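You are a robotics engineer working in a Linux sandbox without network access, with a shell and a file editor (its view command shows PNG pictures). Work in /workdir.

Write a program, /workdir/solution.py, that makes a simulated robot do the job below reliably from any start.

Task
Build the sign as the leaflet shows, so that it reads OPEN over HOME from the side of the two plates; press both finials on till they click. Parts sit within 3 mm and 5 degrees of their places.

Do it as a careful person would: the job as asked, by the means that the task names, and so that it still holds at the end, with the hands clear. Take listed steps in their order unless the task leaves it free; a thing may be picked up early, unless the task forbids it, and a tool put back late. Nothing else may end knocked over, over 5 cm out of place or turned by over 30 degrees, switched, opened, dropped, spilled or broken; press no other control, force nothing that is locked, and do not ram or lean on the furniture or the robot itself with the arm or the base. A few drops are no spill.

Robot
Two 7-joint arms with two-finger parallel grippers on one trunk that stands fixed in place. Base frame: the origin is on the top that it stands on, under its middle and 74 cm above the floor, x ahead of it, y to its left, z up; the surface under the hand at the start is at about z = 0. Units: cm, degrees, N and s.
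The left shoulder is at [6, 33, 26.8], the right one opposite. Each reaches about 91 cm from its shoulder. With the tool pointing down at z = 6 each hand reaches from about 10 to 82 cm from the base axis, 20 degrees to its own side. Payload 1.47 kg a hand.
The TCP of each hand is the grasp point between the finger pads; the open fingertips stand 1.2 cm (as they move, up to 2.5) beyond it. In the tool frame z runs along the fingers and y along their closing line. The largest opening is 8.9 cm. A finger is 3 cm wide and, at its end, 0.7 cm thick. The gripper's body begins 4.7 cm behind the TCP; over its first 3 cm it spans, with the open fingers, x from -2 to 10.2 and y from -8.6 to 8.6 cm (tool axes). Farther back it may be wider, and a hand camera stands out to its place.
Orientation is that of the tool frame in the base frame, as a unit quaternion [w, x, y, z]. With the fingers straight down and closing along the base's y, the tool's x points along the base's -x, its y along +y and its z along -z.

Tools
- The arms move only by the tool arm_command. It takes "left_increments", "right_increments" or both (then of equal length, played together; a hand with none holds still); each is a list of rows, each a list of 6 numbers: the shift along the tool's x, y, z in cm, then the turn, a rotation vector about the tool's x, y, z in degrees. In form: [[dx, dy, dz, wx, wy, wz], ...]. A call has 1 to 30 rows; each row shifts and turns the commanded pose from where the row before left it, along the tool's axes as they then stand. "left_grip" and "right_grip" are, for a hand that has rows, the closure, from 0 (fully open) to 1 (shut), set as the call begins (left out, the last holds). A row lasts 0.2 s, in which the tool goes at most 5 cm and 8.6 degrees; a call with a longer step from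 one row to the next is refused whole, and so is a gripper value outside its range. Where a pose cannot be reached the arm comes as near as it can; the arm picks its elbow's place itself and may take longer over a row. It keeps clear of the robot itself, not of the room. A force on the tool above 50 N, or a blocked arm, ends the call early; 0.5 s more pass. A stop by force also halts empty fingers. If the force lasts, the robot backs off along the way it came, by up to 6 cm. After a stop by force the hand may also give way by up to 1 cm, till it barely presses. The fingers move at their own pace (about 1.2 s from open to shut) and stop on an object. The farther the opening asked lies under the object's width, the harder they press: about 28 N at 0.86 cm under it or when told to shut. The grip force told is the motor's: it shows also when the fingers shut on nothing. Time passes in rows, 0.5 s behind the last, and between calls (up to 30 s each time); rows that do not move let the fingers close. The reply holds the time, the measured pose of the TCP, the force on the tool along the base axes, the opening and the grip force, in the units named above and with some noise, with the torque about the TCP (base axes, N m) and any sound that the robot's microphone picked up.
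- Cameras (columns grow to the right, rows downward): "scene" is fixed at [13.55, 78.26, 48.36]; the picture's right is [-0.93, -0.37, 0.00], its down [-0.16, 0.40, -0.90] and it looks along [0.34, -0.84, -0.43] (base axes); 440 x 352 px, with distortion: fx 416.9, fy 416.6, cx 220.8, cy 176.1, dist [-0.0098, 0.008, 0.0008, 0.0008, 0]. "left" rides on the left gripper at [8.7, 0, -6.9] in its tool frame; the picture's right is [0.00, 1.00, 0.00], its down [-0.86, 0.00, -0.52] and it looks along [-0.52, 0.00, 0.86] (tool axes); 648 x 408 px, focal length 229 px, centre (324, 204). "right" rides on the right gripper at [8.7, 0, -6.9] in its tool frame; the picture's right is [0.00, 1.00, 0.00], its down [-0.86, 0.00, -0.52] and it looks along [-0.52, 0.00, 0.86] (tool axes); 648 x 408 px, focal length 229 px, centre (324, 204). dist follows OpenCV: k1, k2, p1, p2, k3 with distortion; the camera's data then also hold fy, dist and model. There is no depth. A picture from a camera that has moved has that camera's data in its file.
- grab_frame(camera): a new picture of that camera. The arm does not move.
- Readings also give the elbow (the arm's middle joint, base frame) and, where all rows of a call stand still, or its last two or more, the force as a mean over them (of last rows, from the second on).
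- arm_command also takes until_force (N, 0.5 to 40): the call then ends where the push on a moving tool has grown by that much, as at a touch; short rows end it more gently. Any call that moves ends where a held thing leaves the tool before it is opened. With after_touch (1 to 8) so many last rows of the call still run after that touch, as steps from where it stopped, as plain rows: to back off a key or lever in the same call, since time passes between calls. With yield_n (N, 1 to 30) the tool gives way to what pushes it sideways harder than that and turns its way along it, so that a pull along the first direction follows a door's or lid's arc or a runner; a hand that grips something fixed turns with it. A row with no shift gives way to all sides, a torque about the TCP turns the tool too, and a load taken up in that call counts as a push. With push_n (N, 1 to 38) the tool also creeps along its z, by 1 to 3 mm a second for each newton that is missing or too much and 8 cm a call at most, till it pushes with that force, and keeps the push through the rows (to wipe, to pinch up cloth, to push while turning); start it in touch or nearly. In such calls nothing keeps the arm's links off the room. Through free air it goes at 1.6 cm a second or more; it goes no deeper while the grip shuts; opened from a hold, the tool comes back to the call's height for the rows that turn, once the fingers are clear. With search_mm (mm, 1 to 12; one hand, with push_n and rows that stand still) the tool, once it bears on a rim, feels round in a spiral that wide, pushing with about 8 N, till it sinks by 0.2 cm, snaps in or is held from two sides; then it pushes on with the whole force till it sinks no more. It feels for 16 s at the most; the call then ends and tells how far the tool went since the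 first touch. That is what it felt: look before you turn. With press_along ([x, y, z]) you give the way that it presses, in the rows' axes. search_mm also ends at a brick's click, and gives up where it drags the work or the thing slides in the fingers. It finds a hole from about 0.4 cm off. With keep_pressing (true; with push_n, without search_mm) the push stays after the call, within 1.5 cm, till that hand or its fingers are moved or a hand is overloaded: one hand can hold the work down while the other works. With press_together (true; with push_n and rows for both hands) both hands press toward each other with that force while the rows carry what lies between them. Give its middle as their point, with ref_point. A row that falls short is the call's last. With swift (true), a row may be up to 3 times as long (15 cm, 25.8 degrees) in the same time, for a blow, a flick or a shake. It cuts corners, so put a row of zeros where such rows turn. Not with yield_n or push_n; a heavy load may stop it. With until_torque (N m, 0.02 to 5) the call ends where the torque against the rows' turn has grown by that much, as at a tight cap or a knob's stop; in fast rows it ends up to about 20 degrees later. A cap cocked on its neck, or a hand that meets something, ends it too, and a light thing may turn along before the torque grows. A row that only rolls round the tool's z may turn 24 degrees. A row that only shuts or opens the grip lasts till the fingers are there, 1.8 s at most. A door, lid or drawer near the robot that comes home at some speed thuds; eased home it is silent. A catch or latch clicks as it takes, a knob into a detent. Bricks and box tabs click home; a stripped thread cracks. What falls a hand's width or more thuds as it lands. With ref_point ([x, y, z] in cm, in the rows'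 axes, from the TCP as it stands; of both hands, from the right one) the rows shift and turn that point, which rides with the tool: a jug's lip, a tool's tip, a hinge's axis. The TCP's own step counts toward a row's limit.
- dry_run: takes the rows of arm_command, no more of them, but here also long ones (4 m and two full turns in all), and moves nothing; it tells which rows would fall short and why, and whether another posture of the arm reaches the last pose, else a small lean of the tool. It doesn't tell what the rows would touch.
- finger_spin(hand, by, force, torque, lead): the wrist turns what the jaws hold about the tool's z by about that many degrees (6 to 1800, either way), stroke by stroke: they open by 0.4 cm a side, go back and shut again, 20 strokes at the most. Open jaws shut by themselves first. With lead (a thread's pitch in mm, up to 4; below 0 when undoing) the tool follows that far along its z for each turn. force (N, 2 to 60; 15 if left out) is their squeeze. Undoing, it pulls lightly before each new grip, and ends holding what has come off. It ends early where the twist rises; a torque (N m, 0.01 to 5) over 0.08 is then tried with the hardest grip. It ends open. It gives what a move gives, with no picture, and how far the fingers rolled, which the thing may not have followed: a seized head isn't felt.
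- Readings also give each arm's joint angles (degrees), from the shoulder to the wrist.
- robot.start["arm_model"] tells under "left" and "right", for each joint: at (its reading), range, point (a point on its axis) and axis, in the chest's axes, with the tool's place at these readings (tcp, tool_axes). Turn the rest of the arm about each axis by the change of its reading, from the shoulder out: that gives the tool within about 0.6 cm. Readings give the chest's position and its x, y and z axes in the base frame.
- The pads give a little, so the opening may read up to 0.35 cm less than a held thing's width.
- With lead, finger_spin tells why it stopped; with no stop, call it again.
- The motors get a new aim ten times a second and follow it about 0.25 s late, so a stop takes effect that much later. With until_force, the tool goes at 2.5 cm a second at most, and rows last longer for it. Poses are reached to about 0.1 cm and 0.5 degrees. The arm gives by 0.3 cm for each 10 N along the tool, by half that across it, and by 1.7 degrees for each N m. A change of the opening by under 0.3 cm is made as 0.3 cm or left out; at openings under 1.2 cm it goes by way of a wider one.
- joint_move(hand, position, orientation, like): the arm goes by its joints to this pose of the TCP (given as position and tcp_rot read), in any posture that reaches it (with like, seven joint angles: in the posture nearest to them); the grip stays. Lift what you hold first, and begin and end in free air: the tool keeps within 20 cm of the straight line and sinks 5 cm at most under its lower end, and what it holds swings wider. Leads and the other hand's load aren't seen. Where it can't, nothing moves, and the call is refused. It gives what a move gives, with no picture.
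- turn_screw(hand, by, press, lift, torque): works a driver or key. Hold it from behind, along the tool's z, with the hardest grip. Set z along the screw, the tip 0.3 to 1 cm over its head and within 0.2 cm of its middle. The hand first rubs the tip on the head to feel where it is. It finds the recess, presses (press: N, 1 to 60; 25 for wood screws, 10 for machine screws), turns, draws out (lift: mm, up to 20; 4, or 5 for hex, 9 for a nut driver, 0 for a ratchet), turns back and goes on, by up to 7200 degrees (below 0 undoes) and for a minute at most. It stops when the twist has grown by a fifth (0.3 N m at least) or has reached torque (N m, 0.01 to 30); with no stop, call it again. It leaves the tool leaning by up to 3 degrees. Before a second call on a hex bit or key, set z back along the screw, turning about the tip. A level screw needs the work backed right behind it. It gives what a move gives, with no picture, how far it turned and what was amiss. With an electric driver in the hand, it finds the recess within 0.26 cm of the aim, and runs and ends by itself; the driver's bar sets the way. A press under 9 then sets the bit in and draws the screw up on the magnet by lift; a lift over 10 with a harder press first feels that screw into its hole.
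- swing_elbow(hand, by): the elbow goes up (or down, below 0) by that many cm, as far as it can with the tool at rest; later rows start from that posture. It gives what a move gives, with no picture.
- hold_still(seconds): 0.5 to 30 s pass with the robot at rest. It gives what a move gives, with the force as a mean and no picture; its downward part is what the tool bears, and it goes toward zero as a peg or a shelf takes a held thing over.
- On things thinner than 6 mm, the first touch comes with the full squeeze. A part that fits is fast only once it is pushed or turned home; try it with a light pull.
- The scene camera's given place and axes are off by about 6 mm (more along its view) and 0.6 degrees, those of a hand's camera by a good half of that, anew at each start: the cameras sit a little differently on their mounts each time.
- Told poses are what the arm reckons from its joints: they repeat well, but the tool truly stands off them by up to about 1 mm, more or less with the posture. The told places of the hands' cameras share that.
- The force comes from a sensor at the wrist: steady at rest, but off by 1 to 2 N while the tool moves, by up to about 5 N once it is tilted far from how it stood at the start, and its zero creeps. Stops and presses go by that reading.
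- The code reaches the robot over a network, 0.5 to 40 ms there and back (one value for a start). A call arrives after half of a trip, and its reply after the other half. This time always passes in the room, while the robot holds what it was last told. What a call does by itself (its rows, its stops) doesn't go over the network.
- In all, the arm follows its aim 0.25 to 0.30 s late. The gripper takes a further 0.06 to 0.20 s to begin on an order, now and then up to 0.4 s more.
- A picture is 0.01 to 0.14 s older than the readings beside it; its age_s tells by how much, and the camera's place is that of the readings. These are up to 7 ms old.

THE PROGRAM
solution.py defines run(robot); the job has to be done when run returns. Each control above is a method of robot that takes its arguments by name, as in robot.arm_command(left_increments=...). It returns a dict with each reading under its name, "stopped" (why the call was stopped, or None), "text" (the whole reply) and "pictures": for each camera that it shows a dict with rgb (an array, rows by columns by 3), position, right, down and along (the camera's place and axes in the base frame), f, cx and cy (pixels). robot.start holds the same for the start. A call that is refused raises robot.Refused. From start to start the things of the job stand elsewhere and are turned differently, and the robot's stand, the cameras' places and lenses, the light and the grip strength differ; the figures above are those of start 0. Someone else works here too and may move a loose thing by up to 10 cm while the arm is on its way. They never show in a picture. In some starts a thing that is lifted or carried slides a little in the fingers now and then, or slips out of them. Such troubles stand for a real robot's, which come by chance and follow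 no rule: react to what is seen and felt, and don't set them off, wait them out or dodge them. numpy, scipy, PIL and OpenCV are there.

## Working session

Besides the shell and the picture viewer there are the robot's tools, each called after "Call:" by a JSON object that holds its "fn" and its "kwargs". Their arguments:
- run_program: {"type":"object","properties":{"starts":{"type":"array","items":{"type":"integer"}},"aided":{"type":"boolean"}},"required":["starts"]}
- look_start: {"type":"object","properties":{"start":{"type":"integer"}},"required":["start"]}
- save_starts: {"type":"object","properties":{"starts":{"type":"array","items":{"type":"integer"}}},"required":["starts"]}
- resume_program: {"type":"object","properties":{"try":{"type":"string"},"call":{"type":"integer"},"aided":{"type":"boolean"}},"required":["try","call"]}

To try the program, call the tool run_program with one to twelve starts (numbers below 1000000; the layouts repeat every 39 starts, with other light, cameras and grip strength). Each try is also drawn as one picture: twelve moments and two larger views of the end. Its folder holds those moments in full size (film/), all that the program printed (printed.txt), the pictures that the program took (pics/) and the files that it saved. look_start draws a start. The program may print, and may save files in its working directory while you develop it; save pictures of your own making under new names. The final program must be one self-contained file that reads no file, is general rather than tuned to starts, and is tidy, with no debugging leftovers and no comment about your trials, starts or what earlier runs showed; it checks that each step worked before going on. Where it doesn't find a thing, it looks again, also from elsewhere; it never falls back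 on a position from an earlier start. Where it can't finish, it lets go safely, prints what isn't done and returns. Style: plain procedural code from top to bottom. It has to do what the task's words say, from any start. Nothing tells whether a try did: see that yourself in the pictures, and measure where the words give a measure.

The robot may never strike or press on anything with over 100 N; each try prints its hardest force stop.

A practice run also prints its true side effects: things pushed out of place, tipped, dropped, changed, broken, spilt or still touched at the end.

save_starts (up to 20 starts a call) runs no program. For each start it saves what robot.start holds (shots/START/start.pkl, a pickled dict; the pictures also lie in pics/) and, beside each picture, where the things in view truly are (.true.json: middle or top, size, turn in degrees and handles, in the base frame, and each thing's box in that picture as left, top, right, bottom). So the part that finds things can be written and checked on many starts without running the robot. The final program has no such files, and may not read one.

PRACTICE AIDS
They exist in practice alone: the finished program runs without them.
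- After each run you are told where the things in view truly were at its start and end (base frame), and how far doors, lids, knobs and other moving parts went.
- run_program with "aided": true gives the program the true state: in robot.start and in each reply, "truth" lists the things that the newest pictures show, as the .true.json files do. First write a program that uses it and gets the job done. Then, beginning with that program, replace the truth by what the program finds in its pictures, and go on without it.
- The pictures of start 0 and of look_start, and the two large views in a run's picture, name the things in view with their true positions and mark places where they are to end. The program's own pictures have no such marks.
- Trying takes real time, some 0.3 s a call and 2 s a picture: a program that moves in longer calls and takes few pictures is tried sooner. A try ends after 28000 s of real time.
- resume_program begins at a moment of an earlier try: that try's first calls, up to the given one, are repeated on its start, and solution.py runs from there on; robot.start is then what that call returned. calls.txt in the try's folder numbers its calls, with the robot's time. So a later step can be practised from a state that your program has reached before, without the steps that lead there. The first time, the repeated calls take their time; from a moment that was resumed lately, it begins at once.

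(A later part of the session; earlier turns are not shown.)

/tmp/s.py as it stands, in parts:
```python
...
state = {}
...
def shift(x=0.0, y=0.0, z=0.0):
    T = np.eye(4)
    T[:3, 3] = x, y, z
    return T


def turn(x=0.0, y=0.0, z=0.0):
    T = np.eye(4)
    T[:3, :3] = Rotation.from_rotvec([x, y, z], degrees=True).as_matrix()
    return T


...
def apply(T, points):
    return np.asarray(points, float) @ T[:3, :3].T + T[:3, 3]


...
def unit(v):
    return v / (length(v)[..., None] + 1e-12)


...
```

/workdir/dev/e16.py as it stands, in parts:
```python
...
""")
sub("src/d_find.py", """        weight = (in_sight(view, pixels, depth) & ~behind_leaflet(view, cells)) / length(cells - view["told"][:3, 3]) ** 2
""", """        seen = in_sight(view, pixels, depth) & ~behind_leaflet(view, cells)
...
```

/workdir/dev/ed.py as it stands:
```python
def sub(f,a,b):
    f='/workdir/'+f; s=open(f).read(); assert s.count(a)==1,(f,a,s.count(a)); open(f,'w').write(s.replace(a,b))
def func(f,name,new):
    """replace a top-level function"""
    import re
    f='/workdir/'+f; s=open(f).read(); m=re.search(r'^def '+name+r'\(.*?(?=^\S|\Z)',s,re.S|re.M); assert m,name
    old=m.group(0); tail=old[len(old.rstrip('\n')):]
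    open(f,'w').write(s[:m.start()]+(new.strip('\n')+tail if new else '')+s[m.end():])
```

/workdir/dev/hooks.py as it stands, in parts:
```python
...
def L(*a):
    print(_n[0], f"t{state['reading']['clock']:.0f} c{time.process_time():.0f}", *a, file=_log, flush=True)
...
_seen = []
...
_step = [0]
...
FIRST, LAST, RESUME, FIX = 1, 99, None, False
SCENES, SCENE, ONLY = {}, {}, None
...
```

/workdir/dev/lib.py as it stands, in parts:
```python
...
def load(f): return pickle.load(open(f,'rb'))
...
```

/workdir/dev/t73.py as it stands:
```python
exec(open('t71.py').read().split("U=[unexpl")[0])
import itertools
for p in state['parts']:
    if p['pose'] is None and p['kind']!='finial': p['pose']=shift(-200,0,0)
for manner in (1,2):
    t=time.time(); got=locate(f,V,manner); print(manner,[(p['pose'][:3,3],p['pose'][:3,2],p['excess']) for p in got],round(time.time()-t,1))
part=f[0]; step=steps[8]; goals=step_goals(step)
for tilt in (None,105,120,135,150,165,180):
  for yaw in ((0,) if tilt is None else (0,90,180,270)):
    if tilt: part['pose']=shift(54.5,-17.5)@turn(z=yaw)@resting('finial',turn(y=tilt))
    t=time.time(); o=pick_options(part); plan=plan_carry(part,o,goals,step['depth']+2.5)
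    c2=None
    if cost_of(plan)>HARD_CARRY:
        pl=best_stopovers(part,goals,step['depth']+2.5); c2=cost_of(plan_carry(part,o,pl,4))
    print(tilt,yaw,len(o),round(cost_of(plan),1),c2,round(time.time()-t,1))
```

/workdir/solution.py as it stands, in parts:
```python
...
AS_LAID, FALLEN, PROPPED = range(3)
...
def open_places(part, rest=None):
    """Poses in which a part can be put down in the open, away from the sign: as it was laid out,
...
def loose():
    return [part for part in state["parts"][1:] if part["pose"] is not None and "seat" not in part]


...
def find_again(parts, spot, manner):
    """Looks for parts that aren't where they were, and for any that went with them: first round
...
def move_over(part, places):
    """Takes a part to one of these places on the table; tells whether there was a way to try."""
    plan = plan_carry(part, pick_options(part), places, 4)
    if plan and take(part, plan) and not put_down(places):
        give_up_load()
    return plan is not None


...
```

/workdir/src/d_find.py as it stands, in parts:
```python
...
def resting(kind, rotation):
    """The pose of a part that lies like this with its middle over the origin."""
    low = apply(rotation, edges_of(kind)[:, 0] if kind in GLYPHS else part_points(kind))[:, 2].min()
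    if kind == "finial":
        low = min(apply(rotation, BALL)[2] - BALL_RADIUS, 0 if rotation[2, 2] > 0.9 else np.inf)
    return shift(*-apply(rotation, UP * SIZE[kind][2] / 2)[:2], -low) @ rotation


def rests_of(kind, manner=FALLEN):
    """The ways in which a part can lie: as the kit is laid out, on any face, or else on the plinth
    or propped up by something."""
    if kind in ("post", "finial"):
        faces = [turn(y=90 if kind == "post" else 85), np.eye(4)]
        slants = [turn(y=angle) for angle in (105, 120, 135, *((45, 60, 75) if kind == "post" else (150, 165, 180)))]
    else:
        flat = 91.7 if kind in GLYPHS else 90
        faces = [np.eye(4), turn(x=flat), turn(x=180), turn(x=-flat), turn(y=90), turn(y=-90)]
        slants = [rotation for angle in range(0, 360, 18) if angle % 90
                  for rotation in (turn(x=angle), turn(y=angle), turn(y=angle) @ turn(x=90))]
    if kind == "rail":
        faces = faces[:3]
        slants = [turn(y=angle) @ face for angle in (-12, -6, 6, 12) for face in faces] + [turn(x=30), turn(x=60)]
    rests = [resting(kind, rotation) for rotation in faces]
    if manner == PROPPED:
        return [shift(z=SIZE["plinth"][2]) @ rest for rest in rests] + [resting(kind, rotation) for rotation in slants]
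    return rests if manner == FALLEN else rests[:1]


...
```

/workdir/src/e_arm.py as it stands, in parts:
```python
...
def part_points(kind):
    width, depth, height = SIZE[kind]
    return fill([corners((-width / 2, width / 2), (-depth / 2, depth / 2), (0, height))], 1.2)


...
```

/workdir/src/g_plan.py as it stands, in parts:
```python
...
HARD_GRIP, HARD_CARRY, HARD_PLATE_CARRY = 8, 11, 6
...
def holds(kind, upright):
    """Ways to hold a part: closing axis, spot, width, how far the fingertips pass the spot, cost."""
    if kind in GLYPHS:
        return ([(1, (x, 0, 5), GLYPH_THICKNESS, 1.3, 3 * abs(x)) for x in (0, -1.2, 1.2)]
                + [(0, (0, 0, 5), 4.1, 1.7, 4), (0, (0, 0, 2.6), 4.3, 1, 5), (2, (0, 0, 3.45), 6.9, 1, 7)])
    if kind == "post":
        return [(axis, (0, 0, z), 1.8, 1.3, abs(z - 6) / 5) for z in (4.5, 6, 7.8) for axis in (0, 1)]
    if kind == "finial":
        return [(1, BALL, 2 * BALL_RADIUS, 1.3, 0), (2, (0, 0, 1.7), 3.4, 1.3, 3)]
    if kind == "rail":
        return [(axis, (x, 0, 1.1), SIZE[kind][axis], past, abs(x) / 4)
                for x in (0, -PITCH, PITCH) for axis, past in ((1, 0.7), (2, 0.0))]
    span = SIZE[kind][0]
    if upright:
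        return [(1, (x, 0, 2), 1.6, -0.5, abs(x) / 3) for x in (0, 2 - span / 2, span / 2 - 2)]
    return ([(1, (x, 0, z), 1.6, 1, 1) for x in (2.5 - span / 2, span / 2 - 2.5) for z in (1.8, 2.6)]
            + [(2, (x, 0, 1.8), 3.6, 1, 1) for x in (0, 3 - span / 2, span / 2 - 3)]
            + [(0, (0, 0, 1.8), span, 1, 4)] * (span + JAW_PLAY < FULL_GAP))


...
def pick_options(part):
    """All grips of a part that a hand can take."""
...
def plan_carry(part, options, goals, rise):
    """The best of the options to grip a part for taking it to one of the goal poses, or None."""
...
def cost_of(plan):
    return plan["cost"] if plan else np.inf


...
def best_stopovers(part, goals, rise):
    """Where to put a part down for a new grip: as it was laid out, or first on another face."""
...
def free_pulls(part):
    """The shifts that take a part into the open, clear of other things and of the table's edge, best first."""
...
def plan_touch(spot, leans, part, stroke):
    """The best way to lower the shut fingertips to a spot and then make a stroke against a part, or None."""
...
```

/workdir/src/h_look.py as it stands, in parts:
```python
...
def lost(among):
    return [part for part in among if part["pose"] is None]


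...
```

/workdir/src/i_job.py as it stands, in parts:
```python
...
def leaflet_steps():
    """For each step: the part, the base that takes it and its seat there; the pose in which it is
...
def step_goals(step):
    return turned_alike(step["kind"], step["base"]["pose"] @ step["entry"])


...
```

```bash
cd /workdir && cat dev/hooks.py; cat dev/scenes.py; cat mk.sh lg.sh ev.sh
```

```text
# ================================================================ DEV HOOKS
import pickle, time, os, traceback
np.set_printoptions(legacy="1.25", precision=2, suppress=True, linewidth=220)
_log = open("log.txt", "w")
_n = [0]; _calls = []
def L(*a):
    print(_n[0], f"t{state['reading']['clock']:.0f} c{time.process_time():.0f}", *a, file=_log, flush=True)
def _f(T): return f"{T[:3,3]}{rotvec(T).round(1)}"
class _R:
    def __init__(s, r): s._r = r; s.start = r.start; s.Refused = r.Refused
    def __getattr__(s, k):
        f = getattr(s._r, k)
        def g(**a):
            try: r = f(**a)
            except s.Refused as e:
                L("REFUSED", k, e); raise
            _n[0] += 1
            if state["reading"]["clock"] > CAP: raise TimeoutError("cap")
            if k != "dry_run": _calls.append((k, a, {x: y for x, y in r.items() if x not in ("pictures", "text", "truth")}, {c: {x: y for x, y in p.items() if x != "rgb"} for c, p in r.get("pictures", {}).items()}))
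            if k == "dry_run": return r
            if "truth" in r: state["truth"] = r["truth"]
            if k != "grab_frame":
                h = a.get("hand") or ("left" if "left_increments" in a else "right")
                extra = [x for x in r["text"].split("\n") if any(w in x.lower() for w in ("sound", "click", "thud", "felt", "search", "slid", "heard"))]
                keys = {x: y for x, y in r.items() if x not in s.start and x not in ("pictures", "text", "truth", "stopped") and "mean force" not in x and "joints allow" not in x}
                if r["stopped"] or extra or keys or "until_force" in a or "push_n" in a:
                    L("   ", k, h[0], {x: y for x, y in a.items() if "incr" not in x and x not in ("position", "orientation", "like", "hand")}, "stop:", r["stopped"] and r["stopped"][11:90], r[h + "_position"], "F", r[h + "_contact_force"], *(["M", r[h + "_moment"]] if state["load"] and state["load"]["kind"] == "rail" else []), "gap", r[h + "_finger_gap"], extra, keys)
                open("texts.txt", "a").write(f"#{_n[0]} {k}\n{r['text']}\n")
            return r
        return g
def _wrap(name, show):
    f = globals()[name]
    def g(*a, **k):
        r = f(*a, **k)
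        try:
            m = show(r, *a, **k)
            if m is not None: L(name, m)
        except Exception: L(name, "LOGERR", traceback.format_exc()[-300:])
        return r
    globals()[name] = g
def _snap(name):
    pickle.dump({k: v for k, v in state.items() if k not in ("robot", "truth")} | {"reading": {k: v for k, v in state["reading"].items() if k not in ("pictures", "truth")}}, open(name, "wb"))
os.makedirs("snap", exist_ok=True)
def _near(p):
    T = state.get("truth")
    if not T: return ""
    t = min(T, key=lambda t: length(np.array(t["centre"]) - p))
    return f"truth {t['name'][-8:]} d{np.array(t['centre']) - p} yaw {t['yaw']} tilt {t['tilt']}"
_wrap("look", lambda r, hand: (state.update(tr=state.get("truth")), _seen.extend(state.get("truth") or []), _snap(f"snap/look{_n[0]:04d}.pkl"))[2])
_seen = []
DROP, CAP = 0, 1450
_rng = np.random.default_rng()
_take = take
def take(part, plan):
    r = _take(part, plan)
    if r and not part.get("dropped") and _rng.random() < (DROP.get(part["kind"], DROP.get(COLOUR[part["kind"]], 0)) if DROP else 0):
        part["dropped"] = True; h = plan["hand"]
        glide(h, moved(tool(h), UP * _rng.uniform(0, 5)) @ turn(*_rng.normal(size=3) * 5), 1.5)
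        set_gap(h, plan["width"] + 1); play(h, [[0.0] * 6], 0); L("DROPPED", part["kind"]); _seen.clear()
    return r
SEATDROP = 0
_bring = bring
def bring(goals, rise):
    r = _bring(goals, rise); ld = state["load"]; part = ld["part"]
    if r is not None and rise != 4 and not part.get("dropped") and _rng.random() < (SEATDROP.get(part["kind"], SEATDROP.get(COLOUR[part["kind"]], 0)) if SEATDROP else 0):
        part["dropped"] = True; h = ld["hand"]
        glide(h, moved(tool(h), np.array([_rng.uniform(-1.5, 0), _rng.uniform(-2, 2), 1])) @ turn(*_rng.normal(size=3) * 4), 1.5)
        set_gap(h, ld["width"] + 1); play(h, [[0.0] * 6], 0); L("DROPPED at seat", part["kind"]); _seen.clear()
        return None
    return r
def _off(p):
    if not _seen: return ""
    c = middle_of(p["kind"], p["pose"])[:3, 3]
    t = min(_seen[::-1], key=lambda t: length(np.array(t["centre"]) - c))
    return f"<{t['name'][-5:]} {length(np.array(t['centre']) - c):.1f} tilt {t['tilt']}>"
_wrap("find_plinth", lambda r, v: (r, state["parts"][0]["pose"] is not None and _f(state["parts"][0]["pose"])))
_wrap("calibrate", lambda r, v: _f(state["parts"][0]["pose"]) + " ".join(_f(state["camera_error"][h]) for h in HANDS))
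_wrap("locate", lambda r, parts, views, rests: None if not parts else f"{len(views)}v m{rests} " + " ".join(p["kind"] + (" MISSING" if p["pose"] is None else f"{p['pose'][:3,3].round(1)}{rotvec(p['pose']).round(0) if rests else ''}{p['excess'] + LEAST_MATCH[COLOUR[p['kind']]]:.2f}/{p['lead']:.0f}" + (_off(p) if rests else "")) for p in parts))
_wrap("plan_carry", lambda r, part, *a: part["kind"] + (" none" if r is None else f" {r['hand']} cost {r['cost']:.1f} grip {_f(r['grip'])} out {r['out']}"))
_wrap("trace", lambda r, hand, q: f"{hand} {q} -> {joints(hand)}")
_wrap("stopovers", lambda r, part, rest, *a: f"up {rest[2,:3].round()} {len(r[0])} {r[1]:.1f}")
_wrap("print_side", lambda r, *a: f"{r:.3f}")
_wrap("travel", lambda r, hand, q: None if r else f"FAILED {hand} {joints(hand)} -> {q}")
_wrap("still_there", lambda r, part, view: f"{r} {part['kind']} {refit(part, view)[1] * LEAST_MATCH[COLOUR[part['kind']]]:.2f} {part['pose'][:3,3]} " + _near(middle_of(part["kind"], part["pose"])[:3, 3]))
_wrap("vanished", lambda r, part, view: None if not r else f"{part['kind']} {refit(part, view)[1]:.2f} {part['pose'][:3,3]} " + _near(middle_of(part["kind"], part["pose"])[:3, 3]))
_see_held = see_held
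def see_held(view):
    ld = state["load"]
    if SCENE.get("slide") and not ld["part"].get("fooled") and _rng.random() < SCENE["slide"]:
        ld["part"]["fooled"] = True; ld["pose"] = shift(z=-_rng.uniform(1.8, 3)) @ ld["pose"]; L("FOOLED")
    old = ld["pose"]; _see_held(view); r = ld["pose"]
    L("see_held", f"{crosswise_share(ld and view, ld['kind'], view['tool'] @ r):.2f} moved {(r[:3,3] - old[:3,3])}{rotvec(r @ inv(old)).round(1)} " + ("" if near(r, old, 0.25, 2.5) else "SLID ") + "ASTRAY " * bool(ld["astray"]) + _near(middle_of(ld['kind'], view['tool'] @ r)[:3, 3]))
_wrap("see_sign", lambda r, view, cover: ("NONE" if r is None else _f(inv(state["parts"][0]["pose"]) @ r @ state["parts"][0]["pose"])))
_wrap("sits", lambda r, part, base, seat, view: f"{r} {part['kind']} " + _near(middle_of(part["kind"], base["pose"] @ seat)[:3, 3]))
#_wrap("aim", lambda r, base, entry, *a: None if r is None else f"miss {tool(state['load']['hand'])[:3,3] - r[:3,3]} {rotvec(tool(state['load']['hand']) @ inv(r))}")
_wrap("above", lambda r, hand, goal: f"{tool(hand)[:3,3] - goal[:3,3]}")
for _name in ("take", "move_over", "clear_round", "confirm", "press", "shove", "roll_over", "free_up"): _wrap(_name, lambda r, part, *a: f"{part['kind']} {r}")
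for _name in ("put_down", "feel_in", "feel_onto_pins", "feel_into_groove", "note_touch", "give_up_load", "find_sign"): _wrap(_name, lambda r, *a: f"{r}")
_wrap("missing_from_sign", lambda r: [p["kind"] for p in r])
_wrap("refit", lambda r, part, view: f"{part['kind']} {r[1]:.2f}" if "seat" in part else None)
_wrap("shut_in_by", lambda r, *a: [p["kind"] for p in r] or None)
_wrap("holding", lambda r: None if r else f"LOST {state['load']['kind']} gap {gap_of(state['load']['hand'])} at {tool(state['load']['hand'])[:3,3]}")
_wrap("find_again", lambda r, parts, near, fallen: f"{[p['kind'] for p in parts]} {r} near {near} fallen {fallen}")
_build = build
_step = [0]
def build(step):
    _step[0] += 1
    if _step[0] < FIRST or ONLY and _step[0] not in ONLY: return True
    if SCENE.get("roll") and step["kind"] == "rail":
        rail = state["parts"][1]; spot = rail["pose"]
        for angle in SCENE["roll"]:
            L("FORCED ROLL", angle, any(move_over(rail, shift(z=drop) @ open_places(rail, resting("rail", turn(x=angle)))) for drop in (1, 2.5, 4, 5.5)))
            find_again([rail], rail["pose"][:3, 3], FALLEN)
    if _step[0] > LAST: return False
    _snap(f"snap/step{_step[0]:02d}.pkl"); L("=== STEP", _step[0], step["kind"])
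    return _build(step)
_run = run
FIRST, LAST, RESUME, FIX = 1, 99, None, False
SCENES, SCENE, ONLY = {}, {}, None
def run(robot):
    global leaflet_steps, survey, SCENE, ONLY, SEATDROP, DROP
    SCENE = next((v for k, v in SCENES.items() if length(np.array(k) - (robot.start["left_position"] + robot.start["right_position"])) < 0.15), {})
    print(SCENE, end=" ")
    ONLY, SEATDROP, DROP = SCENE.get("only"), SCENE.get("seatdrop", SEATDROP), SCENE.get("drop", DROP)
    if RESUME:
        _steps = leaflet_steps
        def leaflet_steps():
            if _n[0] == 0:
                old = pickle.loads(RESUME); _n[0] = RESUME_CALL
                state.update({k: v for k, v in old.items() if k != "reading"})
            return _steps()
        survey = lambda: True
    try: _run(_R(robot))
    except Exception: print(traceback.format_exc()[-900:])
    L("END"); _snap("snap/end.pkl"); pickle.dump(_calls, open("calls.pkl", "wb"))
import pickle,sys
def line(S):
    o={}
    for s,v in S.items():
        st=pickle.load(open(f'/workdir/shots/{s}/start.pkl','rb')); o[tuple(st['left_position']+st['right_position'])]=v
    return 'SCENES = '+repr(o)
print(line(eval(sys.argv[1])))
#!/bin/bash
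# usage: mk.sh [last step] [run dir, first step [end]] ; extra overrides in dev/extra.py
cd /workdir; cat src/*.py > solution.py; [ -s dev/extra.py ] && cat dev/extra.py >> solution.py; cat dev/hooks.py >> solution.py
echo "LAST = ${1:-99}" >> solution.py
if [ -n "$2" ]; then
 if [ -n "$4" ]; then c=$(grep " END" runs/$2/log.txt | cut -d' ' -f1); f=end; else c=$(grep "=== STEP $3 " runs/$2/log.txt | head -1 | cut -d' ' -f1); f=$(printf step%02d $3); fi
 python3 -c "print('FIRST, RESUME_CALL, RESUME =',$3,',',$c,',',repr(open('runs/$2/snap/$f.pkl','rb').read()))" >> solution.py; echo "resume call $c"
fi
python3 -m py_compile solution.py
#!/bin/bash
sed "s/ c[0-9]* / /; s/truth.* d\[/d[/; s/the force on the tool changed by as much as was asked[^[]*/touch /; s/'press_along': [^]]*\]//; s/  */ /g; s/\[\] {}//; s/row [0-9]* ([a-z]* hand)://" /workdir/runs/$1/log.txt | grep -v "until_force': 6} stop: None" | cut -c1-${2:-200}
#!/bin/bash
# unusual events of runs
for d in "$@"; do echo "--- $d $(tail -1 runs/$d/printed.txt | cut -c1-60)"; ./lg.sh $d ${W:-170} | grep -E "LOST|SLID|ASTRAY|DROPPED|FOOLED|FORCED|shove|roll_over|vanished|still_there False|REFUSED|FAILED|sits False|search_mm|MISSING|NONE|shut_in|move_over|clear_round|thud|feel_[a-z_]* (False|None)|press|find_sign|passed its limit|blocked|LOGERR|give_up" | grep -v -E "${X:-zzzz}" | sed "s/arm_command . {'push_n': 8, 'search_mm': 3, } stop: */SEARCH /; s/ gap [0-9.]* *$//; s/{'stopped.*//" | uniq -f2; done
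```

```bash
cd /workdir/dev && cat > t74.py <<'E'
from t70 import *
state.update(load('/tmp/s111.pkl'))
steps=leaflet_steps()
for st in steps[:8]:
    p=next(p for p in state['parts'] if p['kind']==st['kind'] and p['pose'] is None)
    p.update(base=st['base'],seat=st['seat'],pose=st['base']['pose']@st['seat']); state['seated'].append(p)
part=[p for p in lost(state['parts']) if p['kind']=='finial'][0]
step=steps[8]; goals=step_goals(step)
xy=eval(sys.argv[1])
for tilt in (120,135,150,165,180):
  for yaw in (0,100,200):
    part['pose']=shift(*xy)@turn(z=yaw)@resting('finial',turn(y=tilt))
    t=time.time(); o=pick_options(part); plan=plan_carry(part,o,goals,step['depth']+2.5)
    c2=None
    if cost_of(plan)>HARD_CARRY:
        pl=best_stopovers(part,goals,step['depth']+2.5); c2=cost_of(plan_carry(part,o,pl,4))
    print(tilt,yaw,len(o),round(cost_of(plan),1),c2,round(time.time()-t,1),flush=True)
E
export OMP_NUM_THREADS=1 OPENBLAS_NUM_THREADS=1; time python3 t74.py "(38,28)"
```

```text
120 0 55 inf 0.7821588484586498 18.8
120 100 55 inf 1.0540259557580325 16.4
120 200 69 inf 1.0284644992664091 28.0
135 0 31 inf 3.598282509692384 10.8
135 100 29 inf 2.312980960292424 9.3
135 200 41 inf 3.8595306461978733 9.9
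150 0 31 inf inf 7.2
150 100 29 inf inf 7.1
150 200 41 inf inf 7.5
165 0 31 inf inf 7.4
165 100 29 inf inf 7.1
165 200 41 inf inf 7.0
180 0 31 inf inf 7.3
180 100 29 inf inf 6.5
180 200 41 inf inf 6.1
real	2m37.514s
user	2m30.546s
sys	0m6.800s
```

```bash
cd /workdir/dev && python3 - <<'E'
from ed import *
sub("src/d_find.py",'''    if kind in ("post", "finial"):
        faces = [turn(y=90 if kind == "post" else 85), np.eye(4)]
        slants = [turn(y=angle) for angle in (105, 120, 135, *((45, 60, 75) if kind == "post" else (150, 165, 180)))]
    else:
''','''    if kind == "post":
        faces, slants = ([turn(y=angle) for angle in row] for row in ((90, 0), (45, 60, 75, 105, 120, 135)))
    elif kind == "finial":
        faces, slants = ([turn(y=angle) for angle in row] for row in ((85, 0, 125), (105, 120, 135, 150, 165, 180)))
    else:
''')
sub("src/d_find.py",'''    """The ways in which a part can lie: as the kit is laid out, on any face, or else on the plinth
    or propped up by something."""''','''    """The ways in which a part can lie: as the kit is laid out, on any face, or else on the plinth
    or propped up by something. A finial can stay on its ball at any slant."""''')
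E
export OMP_NUM_THREADS=1 OPENBLAS_NUM_THREADS=1; sed -i 's/for yaw in (0,100,200)/for yaw in (0,200)/' t74.py; (python3 t74.py "(38,28)" > /tmp/a.txt &  python3 t73.py > /tmp/b.txt; wait); cat /tmp/a.txt /tmp/b.txt
```

```text
120 0 55 inf 0.7821588484586498 17.0
120 200 69 inf 1.0284644992664091 26.3
135 0 31 inf 3.598282509692384 9.2
135 200 41 inf 3.8595306461978733 7.0
150 0 31 inf 0.32950829531547243 24.4
150 200 41 inf 0.3664411650718462 41.6
165 0 31 inf 0.8840968148518361 28.1
165 200 41 inf 1.0928794906716635 40.3
180 0 31 inf 3.6536049703125304 25.6
180 200 41 inf 3.8812722523603447 23.2
[760.5, 762.2, 763.6, 766.0, 768.4, 774.0, 776.2, 786.5, 787.8, 791.0, 793.3, 799.9, 810.1, 812.6, 814.6, 817.2, 818.8, 821.1, 825.7, 827.5, 829.6, 833.0, 836.5, 838.8, 854.2]
1 [] 7.2
2 [(array([ 53.88 , -16.455,   2.178]), array([ 0.401, -0.828, -0.391]), 0.09040403275276537)] 11.8
None 0 1 inf 15.003306970086747 6.6
105 0 6 inf 4.045532787497973 21.7
105 90 10 inf 5.33670581195847 9.8
105 180 56 11.0 2.20358478034047 18.0
105 270 8 inf 7.334508508996805 10.0
120 0 6 inf 4.3351420968157495 19.9
120 90 4 inf 6.615465449872612 7.5
120 180 26 inf 8.040414020991996 21.5
120 270 8 inf 6.575942623313033 14.6
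135 0 6 inf 5.076048630192503 25.1
135 90 0 inf inf 6.4
135 180 8 inf 2.5425444875673553 23.4
135 270 0 inf inf 5.2
150 0 6 inf inf 22.0
150 90 0 inf inf 5.3
150 180 10 inf 2.8191835766736806 22.2
150 270 0 inf inf 4.7
165 0 10 inf inf 19.6
165 90 0 inf inf 4.4
165 180 10 inf 4.457606976772734 19.0
165 270 0 inf inf 4.9
180 0 10 inf inf 18.7
180 90 0 inf inf 4.8
180 180 10 inf inf 16.1
180 270 0 inf inf 4.0
```

```bash
cd /workdir/dev && cat > t75.py <<'E'
exec(open('t74.py').read().split("xy=eval")[0])
def can_shove(part):
    points = apply(part["pose"], part_points(part["kind"]))
    middle = np.r_[points.mean(0)[:2], max(points[:, 2].min(), 0) + 0.5]
    pulls=free_pulls(part)
    for n,pull in enumerate(pulls):
        way = unit(pull)
        behind = middle + way * (((points - middle) @ way).min() - 2.2)
        plan = plan_touch(behind, (0, 20, 40, 55), part, pull + 1.2 * way)
        if plan: return n,len(pulls),pull,plan['hand'],round(plan['cost'],1)
    return None,len(pulls)
for xy,tilt,yaw in [((54.5,-17.5),150,90),((54.5,-17.5),180,0),((55.3,-5),85,90),((55.3,5),85,0),((55.3,10),135,270)]:
    part['pose']=shift(*xy)@turn(z=yaw)@resting('finial',turn(y=tilt))
    t=time.time(); print(xy,tilt,yaw,len(pick_options(part)),can_shove(part),round(time.time()-t),flush=True)
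E
export OMP_NUM_THREADS=1 OPENBLAS_NUM_THREADS=1; time python3 t75.py
```

```text
(54.5, -17.5) 150 90 0 (2, 15, array([ -0.038, -18.   ,  -0.   ]), 'right', 1.3) 5
(54.5, -17.5) 180 0 10 (3, 16, array([ -0.038, -18.   ,  -0.   ]), 'right', 2.4) 5
(55.3, -5) 85 90 4 (11, 17, array([0.011, 5.   , 0.   ]), 'left', 5.9) 11
(55.3, 5) 85 0 0 (0, 17, array([-8.967, 15.607,  0.   ]), 'left', 28.1) 1
(55.3, 10) 135 270 0 (0, 17, array([-8.967, 15.607,  0.   ]), 'left', 27.3) 1
real	0m23.182s
user	0m21.791s
sys	0m1.368s
```

```bash
cd /workdir && python3 - <<'E'
s=open('dev/hooks.py').read()
s=s.replace('''    if _step[0] > LAST: return False
''','''    if SCENE.get("tilt") and _step[0] == 8:
        for part, angles in zip([p for p in loose() if p["kind"] == "finial"], SCENE["tilt"]):
            for angle in angles:
                if part["pose"] is not None: L("FORCED TILT", angle, move_over(part, open_places(part, resting("finial", turn(y=angle)))))
            if part["pose"] is not None: _seen.clear(); find_again([part], part["pose"][:3, 3], AS_LAID)
    if _step[0] > LAST: return False
''')
open('dev/hooks.py','w').write(s)
E
./mk.sh; python3 dev/scenes.py '{1:{"only":[5,6,7,8,9],"tilt":[(125,165),(110,)]},3:{"only":[5,6,7,8,9],"tilt":[(125,180),(140,)]},4:{"only":[5,6,7,8,9],"tilt":[(135,),(125,155)]},5:{"only":[5,6,7,8,9],"tilt":[(118,),(130,175)]},7:{"only":[5,6,7,8,9],"drop":{"finial":1}},8:{"only":[5,6,7,8,9],"drop":{"finial":1}},10:{"only":[5,6,7,8,9],"drop":{"finial":1}},12:{"only":[5,6,7,8,9],"seatdrop":{"finial":1}},13:{"only":[5,6,7,8,9],"seatdrop":{"finial":1}}}' >> solution.py; python3 -m py_compile solution.py; cat dev/extra.py | head; tail -2 solution.py | cut -c1-300
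```

```text
LAST = 99
SCENES = {(44.76, 11.81, 26.17, 42.08, -29.71, 28.07): {'only': [5, 6, 7, 8, 9], 'tilt': [(125, 165), (110,)]}, (38.73, 25.36, 31.37, 38.43, -7.55, 31.78): {'only': [5, 6, 7, 8, 9], 'tilt': [(125, 180), (140,)]}, (36.99, 12.83, 30.59, 40.82, -21.73, 27.54): {'only': [5, 6, 7, 8, 9], 'tilt': [(135,),
```

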